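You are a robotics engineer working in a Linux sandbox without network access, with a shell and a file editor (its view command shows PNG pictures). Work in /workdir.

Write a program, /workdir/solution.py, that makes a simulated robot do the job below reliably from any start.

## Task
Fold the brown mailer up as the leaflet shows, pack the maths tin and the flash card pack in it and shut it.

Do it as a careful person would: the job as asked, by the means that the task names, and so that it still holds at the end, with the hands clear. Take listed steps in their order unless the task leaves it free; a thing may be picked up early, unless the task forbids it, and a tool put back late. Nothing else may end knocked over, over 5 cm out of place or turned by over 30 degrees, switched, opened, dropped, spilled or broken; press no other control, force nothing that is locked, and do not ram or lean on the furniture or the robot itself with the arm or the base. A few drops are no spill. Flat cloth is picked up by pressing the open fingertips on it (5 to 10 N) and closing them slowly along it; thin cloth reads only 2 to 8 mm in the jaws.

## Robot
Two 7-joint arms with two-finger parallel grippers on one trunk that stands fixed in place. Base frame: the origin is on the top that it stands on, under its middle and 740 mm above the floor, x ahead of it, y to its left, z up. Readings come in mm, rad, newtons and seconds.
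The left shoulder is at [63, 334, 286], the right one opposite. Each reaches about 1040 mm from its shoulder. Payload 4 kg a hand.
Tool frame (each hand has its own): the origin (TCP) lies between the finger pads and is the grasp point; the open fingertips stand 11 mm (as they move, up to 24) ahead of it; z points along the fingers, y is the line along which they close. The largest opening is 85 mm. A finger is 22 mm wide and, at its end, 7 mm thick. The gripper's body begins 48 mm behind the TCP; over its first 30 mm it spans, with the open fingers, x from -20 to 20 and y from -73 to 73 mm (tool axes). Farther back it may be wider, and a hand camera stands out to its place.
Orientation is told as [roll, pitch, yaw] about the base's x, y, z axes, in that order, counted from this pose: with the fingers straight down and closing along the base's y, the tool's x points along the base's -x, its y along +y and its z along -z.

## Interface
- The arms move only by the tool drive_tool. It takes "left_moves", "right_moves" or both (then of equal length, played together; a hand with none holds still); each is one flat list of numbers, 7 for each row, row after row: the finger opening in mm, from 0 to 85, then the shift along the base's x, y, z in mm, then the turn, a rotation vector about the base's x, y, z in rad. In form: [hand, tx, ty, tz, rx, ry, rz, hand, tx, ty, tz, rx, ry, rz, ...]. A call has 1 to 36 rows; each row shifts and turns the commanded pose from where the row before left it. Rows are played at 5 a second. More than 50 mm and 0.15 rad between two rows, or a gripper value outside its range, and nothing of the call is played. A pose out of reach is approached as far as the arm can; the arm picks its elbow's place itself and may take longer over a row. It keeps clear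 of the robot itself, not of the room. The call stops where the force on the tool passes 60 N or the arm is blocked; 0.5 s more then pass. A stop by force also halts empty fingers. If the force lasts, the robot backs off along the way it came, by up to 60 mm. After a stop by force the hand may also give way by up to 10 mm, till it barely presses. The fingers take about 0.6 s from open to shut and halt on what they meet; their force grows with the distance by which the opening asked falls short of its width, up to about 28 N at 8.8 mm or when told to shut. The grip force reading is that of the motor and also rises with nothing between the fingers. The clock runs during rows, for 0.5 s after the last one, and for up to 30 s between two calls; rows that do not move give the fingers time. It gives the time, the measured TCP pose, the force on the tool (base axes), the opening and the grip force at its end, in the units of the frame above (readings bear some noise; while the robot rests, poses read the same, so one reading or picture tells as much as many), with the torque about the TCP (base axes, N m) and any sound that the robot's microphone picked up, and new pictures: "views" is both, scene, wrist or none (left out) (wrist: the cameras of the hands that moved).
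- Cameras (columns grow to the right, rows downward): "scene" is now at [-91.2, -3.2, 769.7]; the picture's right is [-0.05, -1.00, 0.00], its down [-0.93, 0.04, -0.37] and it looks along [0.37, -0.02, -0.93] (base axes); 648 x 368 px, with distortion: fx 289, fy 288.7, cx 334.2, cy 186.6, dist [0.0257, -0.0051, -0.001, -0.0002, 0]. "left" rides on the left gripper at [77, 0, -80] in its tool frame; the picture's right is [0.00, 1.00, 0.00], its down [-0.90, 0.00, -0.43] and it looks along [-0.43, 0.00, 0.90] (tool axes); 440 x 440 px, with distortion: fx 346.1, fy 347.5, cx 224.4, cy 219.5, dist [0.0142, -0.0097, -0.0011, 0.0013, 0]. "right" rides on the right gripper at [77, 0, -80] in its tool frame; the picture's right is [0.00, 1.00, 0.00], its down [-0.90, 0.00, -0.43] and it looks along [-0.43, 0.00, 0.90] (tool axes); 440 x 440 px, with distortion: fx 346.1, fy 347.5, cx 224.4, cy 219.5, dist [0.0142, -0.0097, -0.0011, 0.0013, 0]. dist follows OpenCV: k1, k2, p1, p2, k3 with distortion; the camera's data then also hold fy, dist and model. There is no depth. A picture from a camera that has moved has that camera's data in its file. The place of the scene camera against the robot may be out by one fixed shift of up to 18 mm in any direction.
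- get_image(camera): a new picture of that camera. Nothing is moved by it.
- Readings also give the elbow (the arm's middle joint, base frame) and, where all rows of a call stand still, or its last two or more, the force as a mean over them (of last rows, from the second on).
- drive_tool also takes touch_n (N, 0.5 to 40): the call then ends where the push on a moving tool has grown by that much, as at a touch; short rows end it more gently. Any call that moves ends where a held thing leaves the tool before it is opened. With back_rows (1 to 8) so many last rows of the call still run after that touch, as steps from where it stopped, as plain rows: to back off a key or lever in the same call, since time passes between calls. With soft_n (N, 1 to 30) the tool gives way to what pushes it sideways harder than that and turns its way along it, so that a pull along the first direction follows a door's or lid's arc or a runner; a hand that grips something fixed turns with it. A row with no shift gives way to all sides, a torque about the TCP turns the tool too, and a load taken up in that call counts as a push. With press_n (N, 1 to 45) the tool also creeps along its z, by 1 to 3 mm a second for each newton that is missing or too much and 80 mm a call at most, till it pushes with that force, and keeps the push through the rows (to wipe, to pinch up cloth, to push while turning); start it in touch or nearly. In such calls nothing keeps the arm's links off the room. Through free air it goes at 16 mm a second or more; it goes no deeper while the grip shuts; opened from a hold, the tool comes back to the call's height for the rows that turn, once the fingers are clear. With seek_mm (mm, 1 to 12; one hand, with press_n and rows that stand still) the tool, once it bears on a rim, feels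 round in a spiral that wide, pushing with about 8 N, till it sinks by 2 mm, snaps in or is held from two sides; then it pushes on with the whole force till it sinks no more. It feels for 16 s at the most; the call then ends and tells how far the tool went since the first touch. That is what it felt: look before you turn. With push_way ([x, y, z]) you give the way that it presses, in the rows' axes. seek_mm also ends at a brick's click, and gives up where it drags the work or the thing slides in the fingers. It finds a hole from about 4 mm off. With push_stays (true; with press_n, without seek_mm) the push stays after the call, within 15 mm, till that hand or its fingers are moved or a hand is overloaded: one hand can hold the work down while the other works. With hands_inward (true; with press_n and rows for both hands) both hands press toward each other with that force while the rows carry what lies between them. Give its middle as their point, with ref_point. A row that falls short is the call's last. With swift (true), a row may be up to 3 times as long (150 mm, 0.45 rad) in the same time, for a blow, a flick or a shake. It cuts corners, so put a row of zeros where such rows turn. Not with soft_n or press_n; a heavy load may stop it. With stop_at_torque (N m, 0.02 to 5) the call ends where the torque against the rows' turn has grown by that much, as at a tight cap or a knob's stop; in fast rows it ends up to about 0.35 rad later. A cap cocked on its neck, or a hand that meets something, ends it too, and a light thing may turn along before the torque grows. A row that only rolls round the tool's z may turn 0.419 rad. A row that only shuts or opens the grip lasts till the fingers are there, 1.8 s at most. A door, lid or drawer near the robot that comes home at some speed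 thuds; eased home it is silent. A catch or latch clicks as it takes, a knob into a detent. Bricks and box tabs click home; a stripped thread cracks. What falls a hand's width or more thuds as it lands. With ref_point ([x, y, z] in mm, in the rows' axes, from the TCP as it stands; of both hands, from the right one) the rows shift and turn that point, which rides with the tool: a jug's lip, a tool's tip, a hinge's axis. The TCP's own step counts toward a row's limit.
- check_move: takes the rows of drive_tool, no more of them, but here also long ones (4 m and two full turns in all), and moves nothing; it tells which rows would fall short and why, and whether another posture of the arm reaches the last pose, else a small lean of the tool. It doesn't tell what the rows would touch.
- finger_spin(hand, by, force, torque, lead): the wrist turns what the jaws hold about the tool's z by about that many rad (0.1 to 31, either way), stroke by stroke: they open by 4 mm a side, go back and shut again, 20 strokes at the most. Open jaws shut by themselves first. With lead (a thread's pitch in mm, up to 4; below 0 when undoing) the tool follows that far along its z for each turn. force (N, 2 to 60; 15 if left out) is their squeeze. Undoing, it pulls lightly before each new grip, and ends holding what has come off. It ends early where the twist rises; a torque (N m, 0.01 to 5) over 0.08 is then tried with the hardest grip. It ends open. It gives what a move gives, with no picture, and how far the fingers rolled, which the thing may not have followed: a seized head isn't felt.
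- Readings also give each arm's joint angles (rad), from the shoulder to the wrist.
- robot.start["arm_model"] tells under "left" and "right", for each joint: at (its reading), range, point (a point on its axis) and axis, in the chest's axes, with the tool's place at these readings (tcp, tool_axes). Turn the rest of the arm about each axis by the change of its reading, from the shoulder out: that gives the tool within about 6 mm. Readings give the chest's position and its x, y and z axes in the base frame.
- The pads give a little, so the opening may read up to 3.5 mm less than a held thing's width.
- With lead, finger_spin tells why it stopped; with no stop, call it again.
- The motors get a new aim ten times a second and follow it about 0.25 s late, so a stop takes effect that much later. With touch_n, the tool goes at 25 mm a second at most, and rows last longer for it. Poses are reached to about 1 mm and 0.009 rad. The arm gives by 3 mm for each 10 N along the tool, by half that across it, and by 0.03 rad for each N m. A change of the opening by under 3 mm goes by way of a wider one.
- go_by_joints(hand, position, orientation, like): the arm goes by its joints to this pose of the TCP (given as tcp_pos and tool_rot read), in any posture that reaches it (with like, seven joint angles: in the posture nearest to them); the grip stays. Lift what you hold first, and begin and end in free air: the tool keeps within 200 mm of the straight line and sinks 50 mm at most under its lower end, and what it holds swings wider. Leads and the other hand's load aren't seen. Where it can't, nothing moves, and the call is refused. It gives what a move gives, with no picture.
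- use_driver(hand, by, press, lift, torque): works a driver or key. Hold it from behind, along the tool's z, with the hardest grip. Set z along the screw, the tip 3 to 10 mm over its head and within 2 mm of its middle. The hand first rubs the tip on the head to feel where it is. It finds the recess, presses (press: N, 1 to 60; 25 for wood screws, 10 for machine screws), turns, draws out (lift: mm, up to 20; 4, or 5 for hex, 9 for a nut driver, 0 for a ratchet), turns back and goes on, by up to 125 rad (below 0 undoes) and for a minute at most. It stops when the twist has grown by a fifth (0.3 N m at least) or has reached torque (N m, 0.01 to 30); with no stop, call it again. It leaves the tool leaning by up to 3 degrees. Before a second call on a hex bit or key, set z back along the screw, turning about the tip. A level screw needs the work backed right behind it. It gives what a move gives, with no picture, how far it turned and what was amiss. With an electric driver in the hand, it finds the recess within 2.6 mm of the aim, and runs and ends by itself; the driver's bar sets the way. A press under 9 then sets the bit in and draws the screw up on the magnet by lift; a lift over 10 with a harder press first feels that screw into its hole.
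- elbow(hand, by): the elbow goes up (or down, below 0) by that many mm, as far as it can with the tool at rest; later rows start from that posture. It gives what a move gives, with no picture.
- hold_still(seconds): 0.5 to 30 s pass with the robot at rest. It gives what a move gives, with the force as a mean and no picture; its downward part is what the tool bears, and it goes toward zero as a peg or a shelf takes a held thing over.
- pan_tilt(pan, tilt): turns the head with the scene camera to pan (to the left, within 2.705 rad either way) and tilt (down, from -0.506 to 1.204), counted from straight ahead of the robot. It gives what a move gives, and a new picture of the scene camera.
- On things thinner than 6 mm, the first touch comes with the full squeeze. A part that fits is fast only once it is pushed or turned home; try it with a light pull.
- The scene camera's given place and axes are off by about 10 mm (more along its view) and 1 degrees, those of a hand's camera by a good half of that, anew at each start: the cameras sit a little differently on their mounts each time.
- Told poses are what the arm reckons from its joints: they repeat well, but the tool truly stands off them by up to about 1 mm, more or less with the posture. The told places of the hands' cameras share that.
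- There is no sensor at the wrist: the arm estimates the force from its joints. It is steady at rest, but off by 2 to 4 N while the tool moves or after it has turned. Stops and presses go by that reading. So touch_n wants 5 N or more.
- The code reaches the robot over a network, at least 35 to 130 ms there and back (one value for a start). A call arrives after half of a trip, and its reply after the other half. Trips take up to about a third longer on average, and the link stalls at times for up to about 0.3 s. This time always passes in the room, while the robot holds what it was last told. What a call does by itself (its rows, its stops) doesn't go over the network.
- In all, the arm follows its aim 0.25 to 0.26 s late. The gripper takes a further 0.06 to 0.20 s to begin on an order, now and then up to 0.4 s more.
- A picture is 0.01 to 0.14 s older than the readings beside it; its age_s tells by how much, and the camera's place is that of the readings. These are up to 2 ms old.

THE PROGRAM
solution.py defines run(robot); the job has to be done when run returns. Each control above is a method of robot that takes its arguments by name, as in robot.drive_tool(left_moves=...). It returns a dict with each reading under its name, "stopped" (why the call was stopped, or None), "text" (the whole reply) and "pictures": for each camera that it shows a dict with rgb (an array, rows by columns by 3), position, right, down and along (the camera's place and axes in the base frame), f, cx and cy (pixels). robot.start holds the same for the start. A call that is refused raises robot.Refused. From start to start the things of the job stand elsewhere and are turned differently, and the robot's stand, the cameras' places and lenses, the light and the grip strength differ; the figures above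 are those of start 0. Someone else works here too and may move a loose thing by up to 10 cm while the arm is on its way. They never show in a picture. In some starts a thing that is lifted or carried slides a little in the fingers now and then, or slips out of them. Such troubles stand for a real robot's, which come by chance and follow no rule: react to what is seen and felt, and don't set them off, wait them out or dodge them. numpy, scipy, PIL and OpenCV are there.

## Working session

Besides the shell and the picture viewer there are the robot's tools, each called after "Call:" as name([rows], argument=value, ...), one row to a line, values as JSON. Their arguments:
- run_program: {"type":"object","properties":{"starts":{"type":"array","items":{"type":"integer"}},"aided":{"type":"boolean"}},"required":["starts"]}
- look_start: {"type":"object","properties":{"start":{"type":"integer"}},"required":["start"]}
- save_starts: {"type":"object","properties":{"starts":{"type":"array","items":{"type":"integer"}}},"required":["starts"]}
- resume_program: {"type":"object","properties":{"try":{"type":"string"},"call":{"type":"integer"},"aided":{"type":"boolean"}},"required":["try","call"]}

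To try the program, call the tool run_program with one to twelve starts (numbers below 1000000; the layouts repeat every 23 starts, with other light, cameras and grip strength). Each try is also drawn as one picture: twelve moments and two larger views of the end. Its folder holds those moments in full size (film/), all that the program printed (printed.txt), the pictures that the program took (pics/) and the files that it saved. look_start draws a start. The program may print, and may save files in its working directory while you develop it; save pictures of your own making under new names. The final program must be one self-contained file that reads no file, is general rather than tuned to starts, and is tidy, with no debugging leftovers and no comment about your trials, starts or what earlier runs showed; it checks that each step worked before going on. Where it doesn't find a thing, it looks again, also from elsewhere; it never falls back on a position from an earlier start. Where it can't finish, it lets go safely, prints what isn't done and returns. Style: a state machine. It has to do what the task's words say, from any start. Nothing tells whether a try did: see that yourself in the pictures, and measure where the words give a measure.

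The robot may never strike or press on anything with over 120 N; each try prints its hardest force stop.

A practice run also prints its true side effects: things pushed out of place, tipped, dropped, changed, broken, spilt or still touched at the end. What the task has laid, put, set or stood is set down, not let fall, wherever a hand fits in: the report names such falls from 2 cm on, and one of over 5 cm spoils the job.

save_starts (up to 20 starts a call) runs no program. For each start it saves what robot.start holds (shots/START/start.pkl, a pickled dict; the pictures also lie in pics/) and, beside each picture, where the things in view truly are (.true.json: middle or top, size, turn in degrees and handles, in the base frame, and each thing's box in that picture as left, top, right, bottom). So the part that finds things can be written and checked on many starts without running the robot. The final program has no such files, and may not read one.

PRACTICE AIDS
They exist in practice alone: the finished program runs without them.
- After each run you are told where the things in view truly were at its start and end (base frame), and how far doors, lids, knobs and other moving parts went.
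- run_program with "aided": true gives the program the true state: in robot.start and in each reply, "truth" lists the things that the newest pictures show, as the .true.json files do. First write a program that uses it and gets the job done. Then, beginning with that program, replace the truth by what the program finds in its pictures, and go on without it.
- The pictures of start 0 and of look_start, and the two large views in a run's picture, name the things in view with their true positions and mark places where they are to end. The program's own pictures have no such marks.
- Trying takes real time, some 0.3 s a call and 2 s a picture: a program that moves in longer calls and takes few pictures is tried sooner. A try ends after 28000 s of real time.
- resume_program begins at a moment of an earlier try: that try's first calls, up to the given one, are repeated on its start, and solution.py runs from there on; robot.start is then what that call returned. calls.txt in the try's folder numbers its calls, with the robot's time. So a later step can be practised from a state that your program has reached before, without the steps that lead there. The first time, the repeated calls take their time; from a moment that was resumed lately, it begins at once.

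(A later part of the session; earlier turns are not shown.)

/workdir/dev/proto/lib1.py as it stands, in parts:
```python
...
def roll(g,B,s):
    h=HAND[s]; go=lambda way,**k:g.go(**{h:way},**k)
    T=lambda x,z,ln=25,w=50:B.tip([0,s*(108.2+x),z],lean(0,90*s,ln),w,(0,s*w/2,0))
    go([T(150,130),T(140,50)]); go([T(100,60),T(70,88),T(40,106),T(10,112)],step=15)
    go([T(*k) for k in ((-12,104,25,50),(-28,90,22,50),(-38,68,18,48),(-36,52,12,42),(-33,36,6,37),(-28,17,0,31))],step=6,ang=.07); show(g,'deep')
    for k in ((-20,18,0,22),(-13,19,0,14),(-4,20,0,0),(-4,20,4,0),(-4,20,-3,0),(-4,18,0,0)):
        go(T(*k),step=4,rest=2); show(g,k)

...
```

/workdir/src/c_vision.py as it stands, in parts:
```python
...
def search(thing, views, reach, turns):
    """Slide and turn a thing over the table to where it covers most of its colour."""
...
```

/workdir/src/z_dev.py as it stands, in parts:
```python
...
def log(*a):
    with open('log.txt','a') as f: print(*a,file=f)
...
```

```bash
cd /workdir; for f in runs/058*/log.txt runs/059*/log.txt runs/065*/log.txt; do echo "${f:5:11} $(awk '/^== 8/{p++} /^== 10/{p=9} p==1' $f | python3 -c "
import sys,re
o=[]
for l in sys.stdin:
    m=re.search(r'dr squeeze:\d+ (\w) p \S+,(\d+) F (\S+) w (\S+) q \S+ (.*)',l)
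    if m and float(m[4])<18.5: o.append(f'{m[1]}{m[2]}/{m[4]}'+'!'*m[5].count('click'))
    if '!!' in l: o.append('R' if 'reach' in l else 'S')
    if 'rot off' in l: o.append('o')
print(' '.join(o)[:200])")"; done; grep -h -A1 'squeeze:1230' runs/065_start25/log.txt | cut -c1-120
```

```text
058_start15 S r47/14.3 S r47/9.4 r49/12.9 r49/16.8 r46/16.8 r46/9.4 r49/11.9!! r45/15.7 r45/15.7 l47/16.4 l47/9.4 l49/13.3!! l45/17.1 l45/16.8
058_start17 S r47/16.1 r46/10.1 r47/13.7!! r48/17.3 r45/17.3 S S l46/14.4 l46/9.6 l47/13.7!! l48/17.5 l45/17.5
058_start18 r45/9.6 r48/13.6!! r49/16.8 r46/16.8 S S l46/16.4 l47/10.4 l47/13.6!! l48/17.2 l46/17.2
058_start19 S r46/18.4 r46/13.1 r46/16.3 r46/16.3 r46/9.7 r47/13.6!! r47/17.2 r45/17.2 S l47/15.2 l46/9.7 l47/13.1!! l48/16.8 l46/16.8
058_start20 
058_start22 r46/9.5 S r49/11.5!! r52/15.1 R
059_start0/ r46/9.8 r48/13.3!! r49/16.8 r45/16.8 l47/16.8 l45/9.8 l47/13.3!! l45/17.2 l46/16.8
059_start17 
059_start20 S r47/15.2 r47/9.7 r49/12.8!! r53/16.5 R
059_start22 r47/17.9 r46/9.5 S r46/9.5 r48/12.3!! r49/15.7 R r42/15.7 l47/16.5 l44/9.5 l49/12.3!! l46/16.5 l46/16.0
059_start5/ r46/15.5 S r46/9.7 r48/12.8!! r50/16.4 R r41/16.4 S S l46/9.7 l49/12.4!! l45/16.0 l45/16.0
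059_start8/ r48/18.0 r45/10.3 r48/12.5!! r45/16.3 r46/16.1 S l46/17.3 l44/9.6 l47/13.2!! l45/17.3 l44/16.8
065_start17 S r46/13.2 r45/9.6 r48/13.2 r49/16.8 o r45/16.8 r44/9.6 r48/12.7 r49/16.3 R r41/16.3 r40/9.6 r44/13.2 r45/16.8 o r41/16.8 r40/9.6 r43/13.2 r45/16.8 o r41/16.8 r39/9.6 r43/12.7 r45/16.3 R r41/16.3 r40/
065_start24 r47/13.3 r44/9.6 r48/12.6 r50/16.6 R r41/16.6 r41/9.6 r43/12.9 r45/16.3 R r41/16.3 r41/9.6 r45/12.6 r47/16.6 R r41/16.6 r40/9.6 r44/12.9 r45/17.0 R r41/17.0 r40/9.6 r43/13.3 r45/17.8 R r41/17.8 r40/9.
065_start25 r46/17.2 r46/9.6 r47/13.2!! r48/16.8 R r42/16.8 l47/9.6 l49/13.6!! l50/16.8 R l41/16.8
065_start26 r47/16.8 r44/9.5 r49/12.3!! o r51/15.7 S r46/15.7 l46/11.5 S l46/14.0 l46/9.5 l49/12.9!! l50/16.5 R l41/16.5
065_start34 r47/16.8 r44/9.5 r49/12.1!! o r50/15.6 R r41/15.6 S l47/16.0 l46/9.5 l48/12.8!! l50/16.3 R l41/16.0
065_start36 r47/18.0 r45/9.6 r49/12.5!! o r50/16.3 R r41/16.3 S l47/15.6 l45/9.6 l49/12.5!! l46/16.3 l46/16.1
065_start37 r47/18.2 r45/9.6 r49/12.5!! r50/16.3 R r41/16.3 l48/17.9 l45/9.6 l49/12.8!! l46/17.3 l46/16.3
065_start39 r47/18.1 r44/9.6 r48/11.8!! o r44/15.9 r45/15.5 l46/16.6 l45/9.6 l48/12.9!! l45/16.3 l45/16.3
164 . 330.8 dr squeeze:1230 r p 257,-108,47 F 2,-2,7 w 13.2 q 72,32,25,131,-17,25,-19 click, click
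165 . 332.6 dr squeeze:1232 r p 257,-108,48 F -1,5,2 w 16.8 q 71,31,24,131,-17,25,-19 
--
198 . 393.0 dr squeeze:1230 l p 251,108,49 F 2,7,4 w 13.6 q 70,30,19,131,-9,25,-30 click, click
199 . 395.0 dr squeeze:1232 l p 251,108,50 F 4,-2,-2 w 16.8 q 68,30,18,132,-10,24,-28 
```

```bash
cd /workdir; cat > dev/rh.py <<'E'
import glob,re,sys
for f in sorted(sum([glob.glob(f'/workdir/runs/{p}*/log.txt') for p in sys.argv[1:]],[])):
    s=open(f).read()
    for blk in re.findall(r'== [89] roll.*?(?=\n== |\Z)',s,re.S):
        L=blk.split('\n'); H=[i for i,l in enumerate(L) if 'dr hold_ears_down' in l]
        if not H: continue
        k=next(i for i in range(H[-1],len(L)) if 'LOOK' in L[i]); h=L[k-1] if 'rot off' not in L[k-1] else L[k-2]; b=[l for l in L[:H[0]] if 'LOOK' in l][-1]
        m=re.search(r'(\w) p \S+,(\d+) F (\S+) w (\S+)',h); g=lambda l:' '.join(re.findall(r'(?:err |front=|back=)\S+',l))
        S=[l for l in L if 'dr squeeze' in l]; n=sum(8<float(re.findall(r' w (\S+)',l)[-1])<10.5 for l in S)
        if m[1]=='l' or 'all' in sys.argv: print(f.split('/')[3],g(b),'|',m[1],m[2],m[3],m[4],'|',g(L[k]),'| squeezes',n,'clicks',blk.count('click'))
E
python3 dev/rh.py 058 059 065; d=runs/065_start24; cd dev; python3 rv.py 2 2 ../$d/look137.pkl ../runs/065_start25/look1[45]*.pkl 2>&1 | tail -2; cat rv.py | head -30
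```

```text
058_start15 err 1,-1,0 front=90/90 back=66/65 | l 79 -1,-1,6 62.3 | err 2,0,0 front=90/90 back=78 | squeezes 2 clicks 2
058_start17 err -1,0,0 front=89/89 back=65/64 | l 79 -1,1,10 59.5 | err 0,2,0 front=93/90 back=85 | squeezes 1 clicks 2
058_start18 err -1,0,0 front=89/89 back=64/63 | l 79 4,0,10 61.2 | err 1,0,0 front=91/90 back=85 | squeezes 1 clicks 2
058_start19 err 0,-2,0 front=90/89 back=63/63 | l 78 -1,1,7 63.2 | err -1,-1,0 front=91/90 back=85 | squeezes 1 clicks 2
058_start22 err 0,0,0 front=90/89 back=64/63 | l 78 -5,0,11 63.6 | err 1,-2,0 front=92/90 back=85/88 | squeezes 1 clicks 2
058_start22 err 1,-1,0 front=90/89 back=88/89 | l 79 -7,0,8 63.3 | err 0,3,0 front=92/89 back=87/89 | squeezes 1 clicks 0
058_start22 err 1,0,0 front=90/89 back=89/90 | l 78 -4,-1,10 62.4 | err 1,3,0 front=92/89 back=88/90 | squeezes 1 clicks 0
058_start22 err 1,0,0 front=91/90 back=89/90 | l 79 -7,1,8 62.7 | err 0,3,0 front=92/90 back=87/89 | squeezes 1 clicks 0
059_start0 err 0,1,0 front=92/89 back=65/65 | l 78 -3,3,8 62.8 | err 0,1,0 front=92/89 back=85 | squeezes 1 clicks 2
059_start20 err 0,1,0 front=90/89 back=64/64 | l 78 2,2,9 62.0 | err 0,-1,0 front=91/90 back=85 | squeezes 1 clicks 2
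059_start20 err 0,0,0 front=90/89 back=85/85 | l 79 0,1,8 61.2 | err 0,3,1 front=92/90 back=88 | squeezes 1 clicks 0
059_start22 err 1,0,0 front=90/89 back=66/65 | l 78 -6,2,12 62.4 | err 2,-1,0 front=92/90 back=85/88 | squeezes 2 clicks 2
059_start5 err 1,1,0 front=89/89 back=66/65 | l 79 -1,-1,4 63.2 | err 3,1,0 front=91/89 back=85 | squeezes 1 clicks 2
059_start8 err -1,-1,0 front=90/89 back=64/64 | l 78 -2,-4,8 63.1 | err 0,1,1 front=91/90 back=80 | squeezes 1 clicks 2
065_start17 err -2,-1,0 front=90/90 back=65/64 | l 79 1,0,8 60.5 | err -1,1,0 front=93/90 back=85 | squeezes 6 clicks 0
065_start17 err -4,1,-1 front=87/88 back=67/66 | l 79 -2,0,9 61.9 | err -1,3,1 front=92/90 back=88/88 | squeezes 6 clicks 0
065_start17 err -3,0,-1 front=89/89 back=66/65 | l 78 -2,0,7 63.1 | err 0,1,0 front=92/90 back=87/87 | squeezes 6 clicks 0
065_start17 err -2,0,-1 front=90/89 back=67/67 | l 78 -4,0,5 63.1 | err 0,1,0 front=92/90 back=89/89 | squeezes 0 clicks 0
065_start24 err -1,0,0 front=90/89 back=63/63 | l 77 -1,1,9 64.0 | err -1,-1,0 front=91/90 back=81 | squeezes 6 clicks 0
065_start24 err -1,1,0 front=91/90 back=65/65 | l 78 -5,0,9 63.3 | err -1,2,1 front=91/90 back=86/88 | squeezes 6 clicks 0
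065_start24 err -1,0,0 front=90/89 back=65/65 | l 78 -5,0,8 62.9 | err -1,1,1 front=92/90 back=86/88 | squeezes 6 clicks 0
065_start24 err -1,1,0 front=90/89 back=66/66 | l 79 -5,-1,7 61.4 | err 0,2,1 front=92/90 back=87/88 | squeezes 6 clicks 0
065_start25 err 0,2,0 front=90/90 back=66/65 | l 79 1,-2,4 61.2 | err 1,3,0 front=92/90 back=85 | squeezes 1 clicks 2
065_start26 err 0,-1,0 front=90/89 back=65/65 | l 78 -4,2,14 62.4 | err 1,0,0 front=92/90 back=81 | squeezes 1 clicks 2
065_start34 err 1,0,0 front=90/89 back=65/65 | l 78 0,0,9 63.2 | err 2,0,0 front=92/90 back=81 | squeezes 1 clicks 2
065_start36 err 0,-2,0 front=91/90 back=65/64 | l 79 -2,2,12 61.2 | err 0,0,0 front=91/90 back=81 | squeezes 1 clicks 2
065_start37 err 0,1,0 front=90/89 back=65/64 | l 78 -3,4,4 62.7 | err 1,0,0 front=91/90 back=85 | squeezes 1 clicks 2
065_start39 err -1,-1,0 front=90/89 back=65/64 | l 78 -4,-1,6 62.5 | err 1,1,0 front=92/90 back=81 | squeezes 1 clicks 2
"""rv.py scale run/look123.pkl ... : draw stored looks"""
from vt import *
def get(f):
    V,C,before,arg,S,T=pickle.load(open(f,'rb')); cams={n:Camera() for n in C}
    for n in C: vars(cams[n]).update(C[n])
    V=[View(dict(p,rgb=cv2.imdecode(p['rgb'],1)),cams[c],b) for c,p,b in V]
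    if 'look' in f: M=Mailer()
    else: M=Item('maths tin',(150,54,17),tin_colour,8) if 'tin' in arg[0] else Item('flash card pack',(90,56,18),pack_colour,16)
    M.state=dict(S); return V,M,before,arg,T
if __name__=='__main__':
    ims=[]
    for f in sys.argv[3:]:
        V,M,*_=get(f); k=float(sys.argv[2])
        ims+=[draw(v,[M],k) if v.shape[1]<600 else draw(v,[M],k*1.5)[int(k*60):int(k*500),int(k*280):int(k*720)] for v in V]
    mont(ims,int(sys.argv[1]))
```

```bash
cd /workdir; wc src/*; cat src/d_rig.py
```

```text
  178   773  5977 src/a_geometry.py
  122   601  4886 src/b_models.py
  183  1121  9485 src/c_vision.py
  115   535  5486 src/d_rig.py
   97   572  4974 src/e_planning.py
  797  4873 41531 src/f_job.py
   89   420  6208 src/z_dev.py
 1581  8895 78547 total


# ---------------------------------------------------------------- moving

class Setback(Exception):
    """A step did not go as it should."""


def require(condition, problem):
    if not condition:
        raise Setback(problem)


class Rig:
    """The two arms and the cameras."""

    def __init__(self, robot):
        self.robot, self.reading = robot, robot.start
        self.told = {side: self.measured(side) for side in HAND}
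        self.cameras = {name: Camera() for name in ("scene", *HAND.values())}
        self.clicks = 0

    def width(self, side):
        return self.reading[HAND[side] + "_width"]

    def force(self, side):
        return np.array(self.reading[HAND[side] + "_contact_force"])

    def measured(self, side):
        axes = Rotation.from_euler("xyz", self.reading[HAND[side] + "_tool_rot"]).as_matrix() @ aim(180)
        return Pose(self.reading[HAND[side] + "_tcp_pos"], axes, np.clip(self.width(side), 0, 85))

    def arm_balls(self, side):
        pose, elbow = self.measured(side), self.reading[HAND[side] + "_elbow"]
        return np.vstack([hand_balls(pose), rod(shoulder(side), elbow, 50), rod(elbow, pose.wrist, 45)])

    def listen(self, reply):
        self.clicks += (reply.get("heard") or "").count("click")
        return reply

    def take(self, reply):
        self.reading = self.listen(reply)

    def catch_up(self, sides=HAND):
        for side in sides:
            self.told[side] = self.measured(side).grip(self.told[side].opening)

    def view(self, camera):
        picture = self.listen(self.robot.get_image(camera=camera))["pictures"][camera]
        return View(picture, self.cameras[camera], np.vstack([TRUNK, *map(self.arm_balls, HAND)]))

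    def rows(self, ways, step, turn):
        """Cut the hands' ways into rows, so that they pass their n-th poses together."""
        rows = {side: [self.told[side]] for side in ways}
        for n in range(max(map(len, ways.values()))):
            legs = {side: (rows[side][-1], way[min(n, len(way) - 1)]) for side, way in ways.items()}
            count = int(np.ceil(max(max(np.linalg.norm(b.place - a.place) / step, abs(b.opening - a.opening) / 30,
                                        np.degrees(np.linalg.norm(a.turn_to(b))) / turn, 1)
                                    for a, b in legs.values()) - 1e-6))
            for side, (a, b) in legs.items():
                rows[side] += [a.toward(b, (i + 1) / count) for i in range(count)]
        return {side: poses[1:] for side, poses in rows.items()}

    def as_moves(self, rows):
        return {HAND[side] + "_moves": [float(number) for a, b in zip([self.told[side], *poses], poses)
                                        for number in (b.opening, *(b.place - a.place), *a.turn_to(b))]
                for side, poses in rows.items()}

    def move(self, ways, step=40, turn=8, rest=0, laden=False):
        """Move hands through poses, `step` mm or `turn` degrees a row, then stay for `rest` rows."""
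        ways = {side: way + way[-1:] * rest for side, way in ways.items()}
        while all(ways.values()):
            rows = self.rows(ways, step, turn)
            batch = {side: poses[:36] for side, poses in rows.items()}
            self.take(self.robot.drive_tool(**self.as_moves(batch)))
            stopped = self.reading["stopped"] or ""
            row = re.search(r"row (\d+)", stopped)
            played = max(int(row.group(1)), 1) if row else 36
            self.told.update({side: poses[:played][-1] for side, poses in rows.items()})
            ways = {side: poses[played:] for side, poses in rows.items()}
            shortfalls = re.findall(r"short by ([\d.]+) mm and ([\d.]+) rad", self.reading["text"])
            if stopped:
                ways = {side: ways.get(side) or [self.told[side]] for side in HAND}
            if stopped or shortfalls:
                self.catch_up(ways)
            if laden or "left the tool" not in stopped:  # card that springs out of open fingers is no mishap
                require(not stopped, stopped)
            require(all(float(mm) < 3 and float(rad) < 0.15 for mm, rad in shortfalls), "a pose is out of reach")

    def go(self, side, *way, **pace):
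        self.move({side: list(way)}, **pace)

    def grip(self, side, opening):
        self.go(side, self.told[side].grip(opening), rest=2)

    def can_go(self, side, way):
        try:
            return "every row is in reach" in self.robot.check_move(**self.as_moves({side: way}))["text"]
        except self.robot.Refused:
            return False

    def swing(self, side, pose):
        """Go by the joints, through free air, to a pose with the elbow up and the wrist unwound."""
        posture, here = self.reading[HAND[side] + "_joint angles"], self.told[side]
        if abs(posture[2]) < 0.4 and np.allclose([here.place, *here.axes], [pose.place, *pose.axes], atol=0.01):
            return
        azimuth = bearing(pose.wrist - shoulder(side))
        like = [-side * np.radians(azimuth), 0.4, 0, 1.6, 0, 1.2, -side * np.radians(wrist_roll(pose, side))]
        self.take(self.robot.go_by_joints(
            hand=HAND[side], position=pose.place.tolist(), like=[float(angle) for angle in like],
            orientation=Rotation.from_matrix(pose.axes @ aim(180).T).as_euler("xyz").tolist()))
        self.told[side] = pose.grip(self.told[side].opening)
        if self.reading["stopped"]:
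            self.catch_up([side])
            raise Setback(self.reading["stopped"])
```

```bash
cd /workdir; cat src/f_job.py
```

```text
# ---------------------------------------------------------------- hand poses on the mailer

def rest_pose(side):
    return Pose([330, 650 * side, 280], aim(50 * side), 85)


def ready_pose(side):
    """Clear of the mailer, with the hand's camera on it."""
    return Pose([390, 220 * side, 210], aim(55 * side, 55 * side, 30), 85)


def with_front(box, pose, angle):
    """A pose that rides with the front wall as that is raised by an angle."""
    return pose.swung(box.point([HALF_DEPTH, 0, CARD / 2]), box.axes[:, 1], -angle)


def front_pinch(box, side, angle, opening, height=33):
    v, lean = (70, 0) if side == LEFT else (-75, 8)
    return with_front(box, box.hand([HALF_DEPTH, v, height], aim(-90, -90, lean), opening), angle - 90)


def tipped(box, pose, side, angle):
    """A pose that rides with the blank as one side of it is lifted off the table."""
    return pose.swung(box.point([0, -240 * side, 0]), box.axes[:, 0], side * angle)


def side_grip(box, side, out, z, lean, opening):
    """Fingers closing across a side wall, the inner one `out` mm outside its crease."""
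    return box.hand([0, side * (HALF_WIDTH + out), z], aim(0, 90 * side, lean), opening, (0, side * opening / 2))


def lid_frame(box, back=85, fold=0):
    """On the lid's crease: x out of the lid's inner face, z along the lid."""
    return Frame(box.point([-HALF_DEPTH - WALL * cos(back), 0, CARD / 2 + WALL * sin(back)]),
                 box.axes @ about(Y, back - 90 + fold))


def wing_grip(lid, side, ahead, out, opening, along=72):
    """Fingers closing across a folded wing, the inner one `out` mm outside its crease."""
    return eased(lid.hand([ahead, side * (LID_HALF_WIDTH + out), along], aim(90 * side, 90 * side, 45),
                          opening, (0, side * opening / 2)), side)


def corner_grip(box, fold, opening, lean, tuck=103):
    """Open fingers astride the tuck flap's crease, one on the lid and one on the flap."""
    lid = lid_frame(Frame.level(0, 0, 0), 88, fold)
    along_lid = lid.axes[:, 2]
    along_tuck = about(Y, tuck) @ along_lid
    corner = lid.point([0, 0, LID_DEPTH]) + 2 * unit(along_lid - along_tuck)
    on_lid, on_tuck = np.linalg.lstsq(np.array([along_lid, along_tuck]).T, opening * about(Y, lean) @ X, rcond=None)[0]
    return box.hand(corner + (on_tuck * along_tuck - on_lid * along_lid) / 2, aim(90, 0, lean), opening)


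# Where the mailer stands for each step (x, y, yaw), so that both hands reach it.
STATIONS = {
    "back": (268, 4, 55), "handover": (240, 0, 0),
    ("ears", RIGHT): (250, -10, 30), ("ears", LEFT): (255, 10, -25),
    ("roll", RIGHT): (230, -10, 15), ("roll", LEFT): (230, 10, -15),
    ("wing", RIGHT): (240, 0, 35), ("wing", LEFT): (240, 0, -35),
}


def wall_shapes(side):
    """A side wall raised but straight, sprung back from being rolled, and rolled."""
    return [{("outer", side): outer, ("top", side): top, ("inner", side): inner}
            for outer, top, inner in ((22, 0, 0), (42, 0, 0), (46, 25, 20), (20, 52, 58), (35, 52, 58), (50, 50, 60),
                                      (88, 72, 82), (90, 81, 98))]


# The lid untouched, sprung back from being lowered, and tucked in.
LID_SHAPES = [{"lid": lid, "tuck": tuck}
              for lid, tuck in ((0, 0), (0, 52), (12, 52), (24, 52), (36, 52), (48, 52), (72, 100), (82, 94), (92, 88))]


# ---------------------------------------------------------------- the job

class Job:
    """The steps of the job, and what is known of the things."""

    def __init__(self, robot):
        self.rig, self.mailer, self.table = Rig(robot), Mailer(), None
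        self.tin = Item("maths tin", (150, 54, 17), tin_colour, packing_lean=8)
        self.cards = Item("flash card pack", (90, 56, 18), pack_colour, packing_lean=16)
        self.items = (self.tin, self.cards)
        self.folds = {name: 0 for name in Mailer.PANELS if name != "base"}
        self.holder = None  # the hand that has the front wall
        self.carried = None
        self.doubts = []  # what to check if the present step breaks off

    # ---- looking

    def views(self, *sides):
        return [self.rig.view(name) for name in ("scene", *(HAND[side] for side in sides))]

    def look(self, *sides, check=()):
        """Find the mailer, its folds near the angles in `folds`.

        Each entry of `check` is a fold that may stand at any angle, or a list of shapes to choose from.
        """
        mailer, views = self.mailer, self.views(*sides)

        def settle(start, shape=()):
            folds = {**self.folds, **dict(shape)}
            mailer.put(start)
            mailer.state.update(folds)
            play = {"x": 8, "y": 8, "yaw": 3, **{name: 5 if angle else 1.5 for name, angle in folds.items()}}
            return fit(mailer, views, play, spans=(24, 12, 6, 4, 3)), dict(mailer.state)

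        def surprise(state):
            return max(abs(state[name] - self.folds[name]) for name in shapes[0])

        def score(state):
            mailer.state.update(state)
            return sum(view.agreement(mailer) for view in views) - 2 * surprise(state)

        expected = mailer.frame
        share, found = settle(expected)
        if share < 0.6:
            mailer.put(expected)
            mailer.state.update(self.folds)
            search(mailer, views[:1], 160, range(-60, 61, 4))
            share, found = settle(mailer.frame)
        for doubt in check:
            frame = mailer.frame
            shapes = doubt if isinstance(doubt, list) else [{doubt: angle} for angle in range(0, 121, 10)]
            if surprise(max([found, *({**found, **shape} for shape in shapes)], key=score)) > 12:
                likely = sorted(shapes, key=lambda shape: score({**found, **shape}))[-4:]
                share, found = max((settle(frame, shape) for shape in likely), key=lambda result: score(result[1]))
                self.folds.update({name: found[name] for name in shapes[0]})
            mailer.state.update(found)
        require(share > 0.45, "the mailer is not to be seen in the shape that it should have")
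        return mailer.frame

    def find(self, item):
        """Look for an item all over the table, from more places for as long as it isn't found."""
        rig, views = self.rig, []
        for side in HAND:
            rig.swing(side, rest_pose(side))
        for places in ([(330, 330, 0), (300, 70, 0)], [(200, 620, 60)], [(480, 500, 0), (330, 230, 20)]):
            for side in HAND:
                for x, y, heading in places:
                    rig.swing(side, Pose([x, y * side, 330], aim(heading * side), 85))
                    views.append(rig.view(HAND[side]))
                rig.swing(side, rest_pose(side))
            item.put(lifted(item.frame, 0))
            if self.spot(item, views + self.views(), 700):
                return
        raise Setback(f"the {item.name} is not to be found")

    def spot(self, item, views, reach):
        """Place an item by the views; tells whether they show it."""
        before = dict(item.state)

        def settle(start, **play):
            item.state.update(start)
            search(item, views, 40, range(-30, 31, 6))
            share = fit(item, views, {"x": 6, "y": 6, "yaw": 6, **play}, spans=(20, 10, 6, 6))
            return sum(view.agreement(item) for view in views), share, dict(item.state)

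        search(item, views, reach, [0] if item.state["pitch"] else range(-90, 90, 15))
        rough = dict(item.state)
        fits = [settle(rough)]
        if len(views) > 2 and self.rolled(LEFT) and self.beyond_box(item) < 90:
            # It may have fallen into the box, or lean on a wall.
            fits += [settle({**rough, "z": z, "pitch": pitch}, z=15, pitch=15)
                     for z, pitch in ((12, 0), (32, 25), (32, -25), (45, 50), (45, -50), (65, 0))]
        _, share, item.state = max(fits, key=lambda found: found[0])
        seen = share > 0.4 and max(view.agreement(item) for view in views) > 400
        if not seen:
            item.state = before
        return seen

    def slid(self, item, side):
        """How far along its length an item lies from where it should, as the hand right over it sees."""
        view, frame = self.rig.view(HAND[side]), item.frame

        def agreement(slide):
            item.state.update(zip("xyz", frame.point(slide * X)))
            return view.agreement(item) - 10 * abs(slide)

        slide = max(range(-80, 81, 2), key=agreement)
        there = agreement(slide) > 0.4 * (view.silhouette(item) > view.hidden).sum()
        item.state.update(zip("xyz", frame.origin))
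        require(there, f"the {item.name} is not under the hand")
        return slide

    def beyond_box(self, item):
        """How far the item's middle lies outside the walls."""
        return (np.abs(self.mailer.frame.local(item.frame.origin)[:2]) - (HALF_DEPTH, HALF_WIDTH)).max()

    # ---- moving the hands and the mailer

    def stand_ready(self, *sides):
        rig = self.rig
        for side in sorted(sides, key=lambda s: s * rig.told[s].place[1]):
            pose = ready_pose(side)
            if rig.told[side].place[2] < 200:
                rig.go(side, pose)
            rig.swing(side, pose)
            if rig.told[side].opening < 85:
                rig.grip(side, 85)

    def let_go(self):
        """Open both hands and draw them back out of the work."""
        rig = self.rig
        if self.holder:
            self.holder, self.folds["front"] = None, 84 if any(map(self.rolled, HAND)) else 48
        if self.folds["lid"] < 65:
            self.folds["tuck"] = min(self.folds["tuck"], 52)
        for side in HAND:
            pose = rig.told[side].grip(min(max(rig.width(side), 0) + 25, 85))
            back = eased(pose.moved(-90 * pose.axes[:, 2]), side)
            for way in ([pose] * 3, [back], [eased(back.raised(max(280 - back.place[2], 0)), side)]):
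                try:
                    rig.go(side, *way, step=20)
                except (Setback, rig.robot.Refused):
                    continue

    def take_stock(self):
        """After a setback, see how the mailer stands."""
        if self.table:
            self.stand_ready(LEFT, RIGHT)
            self.look(LEFT, RIGHT, check=[*self.doubts, "back", "front", *self.doubts])
        if self.carried:
            self.find(self.carried)
            self.carried = None

    def station(self, name):
        x, y, yaw = STATIONS[name]
        return Frame.level(x if name == "back" else np.clip(self.table.edge - 70, x - 25, x), y, yaw)

    def slide(self, side, name):
        """Slide the mailer to a station with the hand that holds it."""
        box, goal = self.mailer.frame, self.station(name)
        way = [box.take_along(self.rig.told[side], box.toward(goal, share)) for share in (0.25, 0.5, 0.75, 1)]
        self.rig.go(side, *way, step=25, turn=6)
        self.mailer.put(goal)
        require(self.rig.width(side) > 1.2, "the mailer has slipped out of the fingers")

    def hold_front(self, side, name):
        """Have the mailer at a station, its front wall upright between one hand's fingers."""
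        rig = self.rig
        if self.holder == side:
            self.slide(side, name)
            return self.look(-side)
        box, other = self.mailer.frame, self.holder
        angle = 90 if other else self.folds["front"]
        rig.go(side, front_pinch(box, side, angle, 46, 110))
        box = self.look()
        rig.go(side, front_pinch(box, side, angle, 46, 90), front_pinch(box, side, angle, 46),
               front_pinch(box, side, angle, 0), step=20, rest=3)
        require(1.2 < rig.width(side) < 7, "the front wall is not between the fingers")
        self.holder = side
        if other:
            rig.grip(other, 40)
            rig.go(other, rig.told[other].raised(90))
            self.stand_ready(other)
        leaning = max(angle, 62)  # upright, the wrist could come too near the shoulder on the way
        rig.go(side, front_pinch(box, side, leaning, 0))
        self.slide(side, name)
        box = self.mailer.frame
        rig.go(side, front_pinch(box, side, (leaning + 90) / 2, 0), front_pinch(box, side, 90, 0),
               front_pinch(box, side, 90, 0, 30), step=20)
        self.folds["front"] = 90
        return self.look(-side)

    # ---- the steps

    def survey(self):
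        """Find the things, and learn from the flat blank how the cameras really sit."""
        rig, mailer = self.rig, self.mailer
        for side in sorted(HAND, key=lambda s: s * rig.told[s].place[1]):
            rig.swing(side, rest_pose(side))
        rig.take(rig.robot.pan_tilt(pan=0, tilt=1.2))
        views = self.views()
        mailer.put(Frame.level(220, 0, 0))
        search(mailer, views, 400, range(-180, 180, 4))
        require(fit(mailer, views, {"x": 10, "y": 10, "yaw": 4}) > 0.2, "the mailer is not to be found")
        for side in HAND:
            for heading in (70 * side, 0, -70 * side):
                above = mailer.frame.point([10, 0, 320]) + 70 * about(Z, heading) @ X
                rig.swing(side, Pose(above, aim(heading), 85))
                views.append(rig.view(HAND[side]))
            rig.go(side, Pose([290, 520 * side, 300], aim(30 * side), 85))
            views.append(rig.view(HAND[side]))
            rig.swing(side, rest_pose(side))
        share = fit(mailer, views, {"x": 25, "y": 25, "yaw": 4}, rig.cameras.values(), spans=(40, 20, 10, 5, 3, 3))
        require(share > 0.72, "the pictures of the blank do not agree")
        for item in self.items:
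            item.put(Frame.level(220, 0, 0))
            if not self.spot(item, views, 700):
                self.find(item)
        self.table = Table(views, [mailer, *self.items])

    def clear_room(self):
        """Set the items aside where the blank and the fingers would sweep them along."""
        blank, swept = Mailer(), []
        stops = [self.mailer.frame, self.station("back"), self.station(("ears", LEFT))]
        for a, b in zip(stops, stops[1:]):
            for share in np.linspace(0, 1, 20):
                blank.put(a.toward(b, share))
                swept += blank.slabs()
        for side in HAND:
            swept.append(self.station(("ears", side)).point([(-20, 0, 0), (20, 0, 0), (0, 295 * side, 0)]))
        for item, other in 2 * [self.items] + 2 * [self.items[::-1]]:
            if (self.table.footprint(item.slabs(), 0) & self.table.footprint(swept, 10)).any():
                # Failing a way out of the sweep, it goes to a spot from which the other hand can take it on.
                self.shift(item, lambda: itertools.chain.from_iterable(
                    self.way_aside(item, self.table.footprint(area, 20) | self.table.footprint(other.slabs(), 40), TRUNK)
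                    for area in (swept, self.mailer.slabs())))

    def raise_front(self):
        """One hand holds the base down; the other scoops the front wall up with its fingertips."""
        rig = self.rig
        self.stand_ready(LEFT, RIGHT)
        box = self.look(LEFT, RIGHT, check=["front"])
< truncated lines 319-528 >
...  rig.go(side, side_grip(box, side, *point), step=4, turn=1.5, rest=1)
        for _ in range(6):
            rig.go(side, side_grip(box, side, -3, 22, 2, 0), rest=3)
            if rig.width(side) > 11.5:  # the tabs have stuck on the floor
                rig.go(side, *(side_grip(box, side, -3, 22, lean, 0) for lean in (8, 8, 2)), turn=2, rest=2)
            require(rig.width(side) > 6, "an inner wall has not come down over the ears")
            if rig.width(side) < 11.5:
                rig.go(side, side_grip(box, side, -3, 22, -9, 0), turn=2.5, rest=2)
            opening = max(rig.width(side) + 3.5, 14)
            rig.grip(side, opening)
            rig.go(side, side_grip(box, side, 4 - opening, 22, 2, opening))
            if rig.clicks >= 2 + 2 * self.rolled(-side):
                break
        rig.go(side, side_grip(box, side, -46, 26, 0, 85), rest=2)
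        rig.go(side, rig.told[side].raised(95), step=25)

    def obstacles(self, item, side, fixed):
        """What a hand has to keep clear of, with the other arm at rest."""
        other, idle = self.cards if item is self.tin else self.tin, rest_pose(-side)
        elbow = shoulder(-side) + 420 * unit(unit((idle.wrist - shoulder(-side)) * [1, 1, 0]) + 3 * Z)
        return np.vstack([fixed, rod(shoulder(-side), elbow, 70), hand_balls(idle), other.balls(other.frame)])

    def holds(self, item, fixed):
        around = {side: self.obstacles(item, side, fixed) for side in HAND}
        return [hold for hold in Hold.all(item)
                if all(hold.allows(pose, around[hold.side]) for pose in [hold.at(item.frame),
                                                                         *hold.approach(item.frame)[1:]])]

    def way_aside(self, item, taken, fixed):
        """Ways to a free spot, first to those from which the item can go straight into the box."""
        holds, spots = self.holds(item, fixed), self.table.spots(item, taken)
        packing = [hold for hold in Hold.all(item) if hold.fits_box and hold.lean >= 0]
        around = {side: self.obstacles(item, side, fixed) for side in HAND}

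        def handy(spot):
            return any(np.linalg.norm(pose.wrist - shoulder(hold.side)) > WRIST_RANGE[0] + 8
                       and hold.allows(pose, around[hold.side])
                       for hold in packing if hold.side * spot.origin[1] > 0 for pose in [hold.at(spot)])

        start = lifted(item.frame, 35)
        for route in [], *([Frame(start.origin + 150 * about(Z, way) @ X, start.axes)] for way in (0, 60, -60)):
            for choice in filter(handy, spots), spots:
                for spot, hold in itertools.product(choice, holds[:10]):
                    if hold.allows(hold.at(spot), around[hold.side]):
                        yield hold, hold.carry([start, *route, lifted(spot, 35)], around[hold.side]), spot

    def way_in(self, item, level):
        """Ways into the box, over a side wall; failing those, to a handier spot."""
        box, beyond = self.mailer.frame, self.beyond_box(item)
        walls = np.vstack([TRUNK, self.mailer.balls(np.clip(beyond / 7 - 15, -15, 12))])
        side = np.sign(box.local(item.frame.origin)[1])
        route = [box.point([u, v * side, 85]) for u, v in ((60, 190), (6, 110), (5, 0)) if v < max(beyond + 110, 1)]
        for hold in self.holds(item, walls):
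            if hold.fits_box:
                yaw = box.yaw - 90 * hold.side - hold.heading
                stops = [lifted(item.frame, 35 if beyond > 220 else 85), *(Frame(place, about(Z, yaw)) for place in route)]
                if beyond > 80 or abs(wrap(yaw - item.frame.yaw)) < 90:
                    yield hold, hold.carry(stops, TRUNK), Frame(box.point([2, 0, level]), about(Z, yaw))
        other = self.cards if item is self.tin else self.tin
        if beyond > 0:
            yield from self.way_aside(item, self.table.footprint(self.mailer.slabs() + other.slabs(), 30), walls)

    def shift(self, item, ways):
        """Pick an item up and set it down, by the first of `ways()` that the arm can go."""
        rig = self.rig
        hold, way, goal = self.reach_for(item, ways)
        side, grasp, self.carried = hold.side, hold.at(item.frame), item
        rig.go(side, hold.approach(item.frame)[-1], step=20)
        require(abs(self.slid(item, side)) < 12, f"the {item.name} has been moved")
        rig.go(side, grasp, grasp.grip(way[0].opening), step=15, rest=3)
        require(abs(rig.width(side) - item.size[1]) < 6, f"the {item.name} is not between the fingers")
        require(abs(self.slid(item, side)) < 12, f"the {item.name} has been moved")
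        rig.go(side, *way, step=25, laden=True)
        require(abs(rig.width(side) - item.size[1]) < 6, f"the {item.name} has slipped out of the fingers")
        item.put(hold.held(rig.told[side]))
        down = hold.at(goal, way[0].opening).moved(-self.slid(item, side) * goal.axes[:, 0])
        rig.go(side, down.raised(way[-1].place[2] - down.place[2]), down.raised(12), step=20, laden=True)
        rig.go(side, down, step=5, laden=True)
        item.put(goal)
        rig.grip(side, item.size[1] + 14)
        rig.go(side, rig.told[side].raised(40), eased(rig.told[side].raised(120), side), step=25)
        seen = self.spot(item, [rig.view(HAND[side])], 60)
        self.leave(side)
        require(seen, f"the {item.name} is not where it was set down")
        self.carried = None

    def reach_for(self, item, ways):
        """Hover over an item, and choose the way anew for as long as the item turns out to lie elsewhere."""
        for _ in range(4):
            hold, way, goal = self.hover(item, ways())
            planned = item.frame
            seen = self.spot(item, self.views(hold.side), 140)
            moved = np.linalg.norm(item.frame.origin - planned.origin)
            if seen and moved < 10 and abs(wrap(item.frame.yaw - planned.yaw)) < 6:
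                return hold, way, goal
            self.leave(hold.side)
            if not seen:
                self.find(item)
        raise Setback(f"the {item.name} is not where it was seen")

    def hover(self, item, ways):
        """Bring a hand over an item, for the first way that proves to be in reach."""
        rig = self.rig
        for hold, way, goal in itertools.islice((choice for choice in ways if choice[1]), 12):
            high, near, low = hold.approach(item.frame)
            try:
                rig.swing(-hold.side, rest_pose(-hold.side))
                rig.swing(hold.side, high)
            except rig.robot.Refused:
                continue
            if rig.can_go(hold.side, [near, low, hold.at(item.frame), *way, hold.at(goal)]):
                rig.go(hold.side, near)
                return hold, way, goal
        raise Setback(f"no hand can move the {item.name}")

    def leave(self, side):
        pose = self.rig.told[side]
        self.rig.go(side, eased(pose.moved([40, 0, max(260 - pose.place[2], 0)]), side).grip(85))

    def room_around(self, item):
        """The least distance from an item to the walls and the lid, below zero where it sticks out."""
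        corners = self.mailer.frame.local(item.slabs()[0].reshape(-1, 3))
        return ((HALF_DEPTH, LID_HALF_WIDTH, WALL) - np.abs(corners)).min()

    def pack(self, item):
        """Lay the tin on the floor of the box and the cards on the tin, clear of where the lid's flaps go."""
        level = CARD if item is self.tin else CARD + self.tin.size[2]
        for _ in range(3):
            self.look()
            if self.room_around(item) > -5 and not any(way for _, way, _ in self.way_in(item, level)):
                return
            self.shift(item, lambda: self.way_in(item, level))
            if self.room_around(item) > 11:
                return
        require(self.room_around(item) > -5, f"the {item.name} is not in the box")

    def fold_wing(self, side):
        """One hand holds the lid by its tuck flap; the other wipes a wing round and squeezes it flat."""
        rig, self.doubts = self.rig, [LID_SHAPES, ("wing", side)]
        if self.folds["tuck"] > 25 and self.folds["wing", side] > 90:
            return
        self.stand_ready(LEFT, RIGHT)
        lid = lid_frame(self.look(LEFT, RIGHT))

        def on_tuck(along, opening):
            return lid.hand([0, -5 * side, along], aim(90 * side), opening)

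        rig.go(-side, Pose([350, -150 * side, 320], aim(20 * side), 50), on_tuck(230, 50))
        lid = lid_frame(self.look(side))
        rig.go(-side, on_tuck(215, 50), on_tuck(140, 50), on_tuck(140, 0), step=25, rest=3)
        require(1.2 < rig.width(-side) < 7, "the tuck flap is not between the fingers")
        self.slide(-side, ("wing", side))
        lid = lid_frame(self.look(side))

        def way(*points):
            return [wing_grip(lid, side, *point) for point in points]

        rig.go(side, *way((20, 100, 48, 110), (-25, 90, 48, 90), (-25, 33, 48)))
        rig.go(side, *way((10, 31, 48), (28, 19, 48), (38, 0, 48), (36, -15, 42), (28, -25, 33), (16, -28, 21)), step=5)
        rig.go(side, *way((1.5, -28, 0)), step=6, rest=30)
        require(5 < rig.width(side) < 12, "a wing has not come round")
        self.folds["wing", side] = 101
        if side == LEFT:
            self.fold_tuck(lid)
        rig.go(side, *way((20, -26, 26), (36, -15, 44), (38, 20, 48), (38, 80, 48, 110)), step=15)
        if side == RIGHT:
            rig.grip(LEFT, 50)
            rig.go(LEFT, rig.told[LEFT].raised(80), Pose([350, 150, 320], aim(-20), 85))

    def fold_tuck(self, lid):
        """With the lid held by its wing, crease the tuck flap just square, as its spring keeps the lid shut."""
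        rig = self.rig

        def way(opening, *points):
            return [lid.hand([ahead, 5, along], aim(90, 180, 8), opening, (0, opening / 2)) for ahead, along in points]

        rig.grip(RIGHT, 30)
        rig.go(RIGHT, rig.told[RIGHT].raised(65), *way(0, (-22, 205), (-22, 205), (-18, 172)), step=25)
        rig.go(RIGHT, *way(0, (10, 170), (28, 158), (39, 140), (41, 126)), step=8)
        rig.go(RIGHT, *way(0, (39, 145), (30, 180)), *way(44, (30, 180)), step=12, rest=2)
        rig.go(RIGHT, *way(44, (36, 152)), *way(43, (40, 135)), *way(41, (39, 122)), step=6)
        self.folds["tuck"] = 98

    def lift_lid(self):
        """Stand a lid that has sprung back upright by its left wing, and take the tuck flap anew."""
        rig, box = self.rig, self.look(LEFT, RIGHT)
        lid, upright = lid_frame(box, self.mailer.state["back"], self.mailer.state["lid"]), lid_frame(box)
        rig.go(LEFT, *(wing_grip(lid, LEFT, 66, *point) for point in ((90, 85, 110), (30, 85), (-24, 85))), step=20)
        rig.go(LEFT, *(wing_grip(frame, LEFT, 44, -24, 45) for frame in (lid, lid, lid, upright)), step=8, turn=3)
        self.folds["lid"] = 0
        upright = lid_frame(self.look(RIGHT))
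        self.fold_tuck(upright)
        rig.go(LEFT, *(wing_grip(upright, LEFT, 62, *point) for point in ((-24, 75), (-24, 75), (80, 75, 110))), step=15)

    def shut(self):
        """The right hand steers the tuck flap in and presses the lid home; the left one backs the box."""
        rig, ajar, self.doubts = self.rig, self.folds["lid"] > 65, [LID_SHAPES]
        if not ajar and self.folds["tuck"] < 90:
            self.lift_lid()
        box = self.look()

        def behind(u, z):
            return box.hand([u, 5, z], aim(180, 180, 3), 70)

        def on_lid(fold, lean):
            return box.hand(box.local(lid_frame(box, 88, fold).point([-2, 0, 102])), aim(90, 0, lean), 46, (0, -25))

        if ajar:
            rig.go(RIGHT, on_lid(66, 10).raised(70), on_lid(66, 10))
        else:
            lowering = (0, 42, -12), (15, 42, -2), (30, 43, 10), (45, 44, 22)
            rig.go(RIGHT, *(corner_grip(box, *point) for point in lowering), step=8, turn=3.5)
            self.folds["lid"] = 45
        clear = min(box.local(self.look().origin)[0] - 94, -100)  # the box may have slid back
        rig.go(LEFT, *(box.hand([-20, 230, 170], aim(heading), 70) for heading in (20, -60, -130)),
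               box.hand([-95, 110, 170], aim(-160), 70), behind(clear, 130), behind(clear, 40))
        rig.go(LEFT, behind(-82, 40), step=6)
        for fold, lean in () if ajar else ((54, 28), (62, 33), (68, 36), (74, 38)):
            rig.go(RIGHT, corner_grip(box, fold, 46, lean), step=6, turn=3.5)
            require(rig.force(RIGHT)[2] < 20, "the lid has caught on a wall")
        self.folds.update({**LID_SHAPES[-1], "back": 87})
        rig.go(RIGHT, on_lid(77, 10), on_lid(84, -8), on_lid(91, -8), step=5, turn=3.5, rest=2)
        rig.move({RIGHT: [rig.told[RIGHT].raised(100)], LEFT: [behind(-100, 60), behind(-100, 200)]})
        self.stand_ready(RIGHT, LEFT)
        self.look(LEFT, RIGHT, check=[LID_SHAPES, *map(wall_shapes, HAND)])
        require(self.mailer.state["lid"] + self.mailer.state["back"] > 171, "the lid has not stayed shut")
        require(all(map(self.rolled, HAND)), "a side wall has come undone")


# ---------------------------------------------------------------- the state machine

TRIES = 4

STATES = {  # state: (step, next state)
    "find the things": (Job.survey, "make room"),
    "make room": (Job.clear_room, "raise the front wall"),
    "raise the front wall": (Job.raise_front, "raise the back wall"),
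    "raise the back wall": (Job.raise_back, "fold the right ears"),
    "fold the right ears": (lambda job: job.fold_ears(RIGHT), "raise the right wall"),
    "raise the right wall": (lambda job: job.raise_side(RIGHT), "fold the left ears"),
    "fold the left ears": (lambda job: job.fold_ears(LEFT), "raise the left wall"),
    "raise the left wall": (lambda job: job.raise_side(LEFT), "roll the right wall"),
    "roll the right wall": (lambda job: job.roll_wall(RIGHT), "roll the left wall"),
    "roll the left wall": (lambda job: job.roll_wall(LEFT), "pack the maths tin"),
    "pack the maths tin": (lambda job: job.pack(job.tin), "pack the flash cards"),
    "pack the flash cards": (lambda job: job.pack(job.cards), "fold the right wing"),
    "fold the right wing": (lambda job: job.fold_wing(RIGHT), "fold the left wing and the tuck flap"),
    "fold the left wing and the tuck flap": (lambda job: job.fold_wing(LEFT), "shut the lid"),
    "shut the lid": (Job.shut, "done"),
}


def run(robot):
    job, state, setbacks = Job(robot), "find the things", 0
    while state != "done":
        step, following = STATES[state]
        try:
            if setbacks:
                job.take_stock()
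            step(job)
            state, setbacks, job.doubts = following, 0, []
        except (Setback, robot.Refused) as problem:
            print(f"Could not {state}: {problem}")
            job.let_go()
            setbacks += 1
            if setbacks == TRIES:
                names = list(STATES)
                print("Not done:", ", ".join(names[names.index(state):]))
                return
    print("The mailer is folded, packed and shut.")
```

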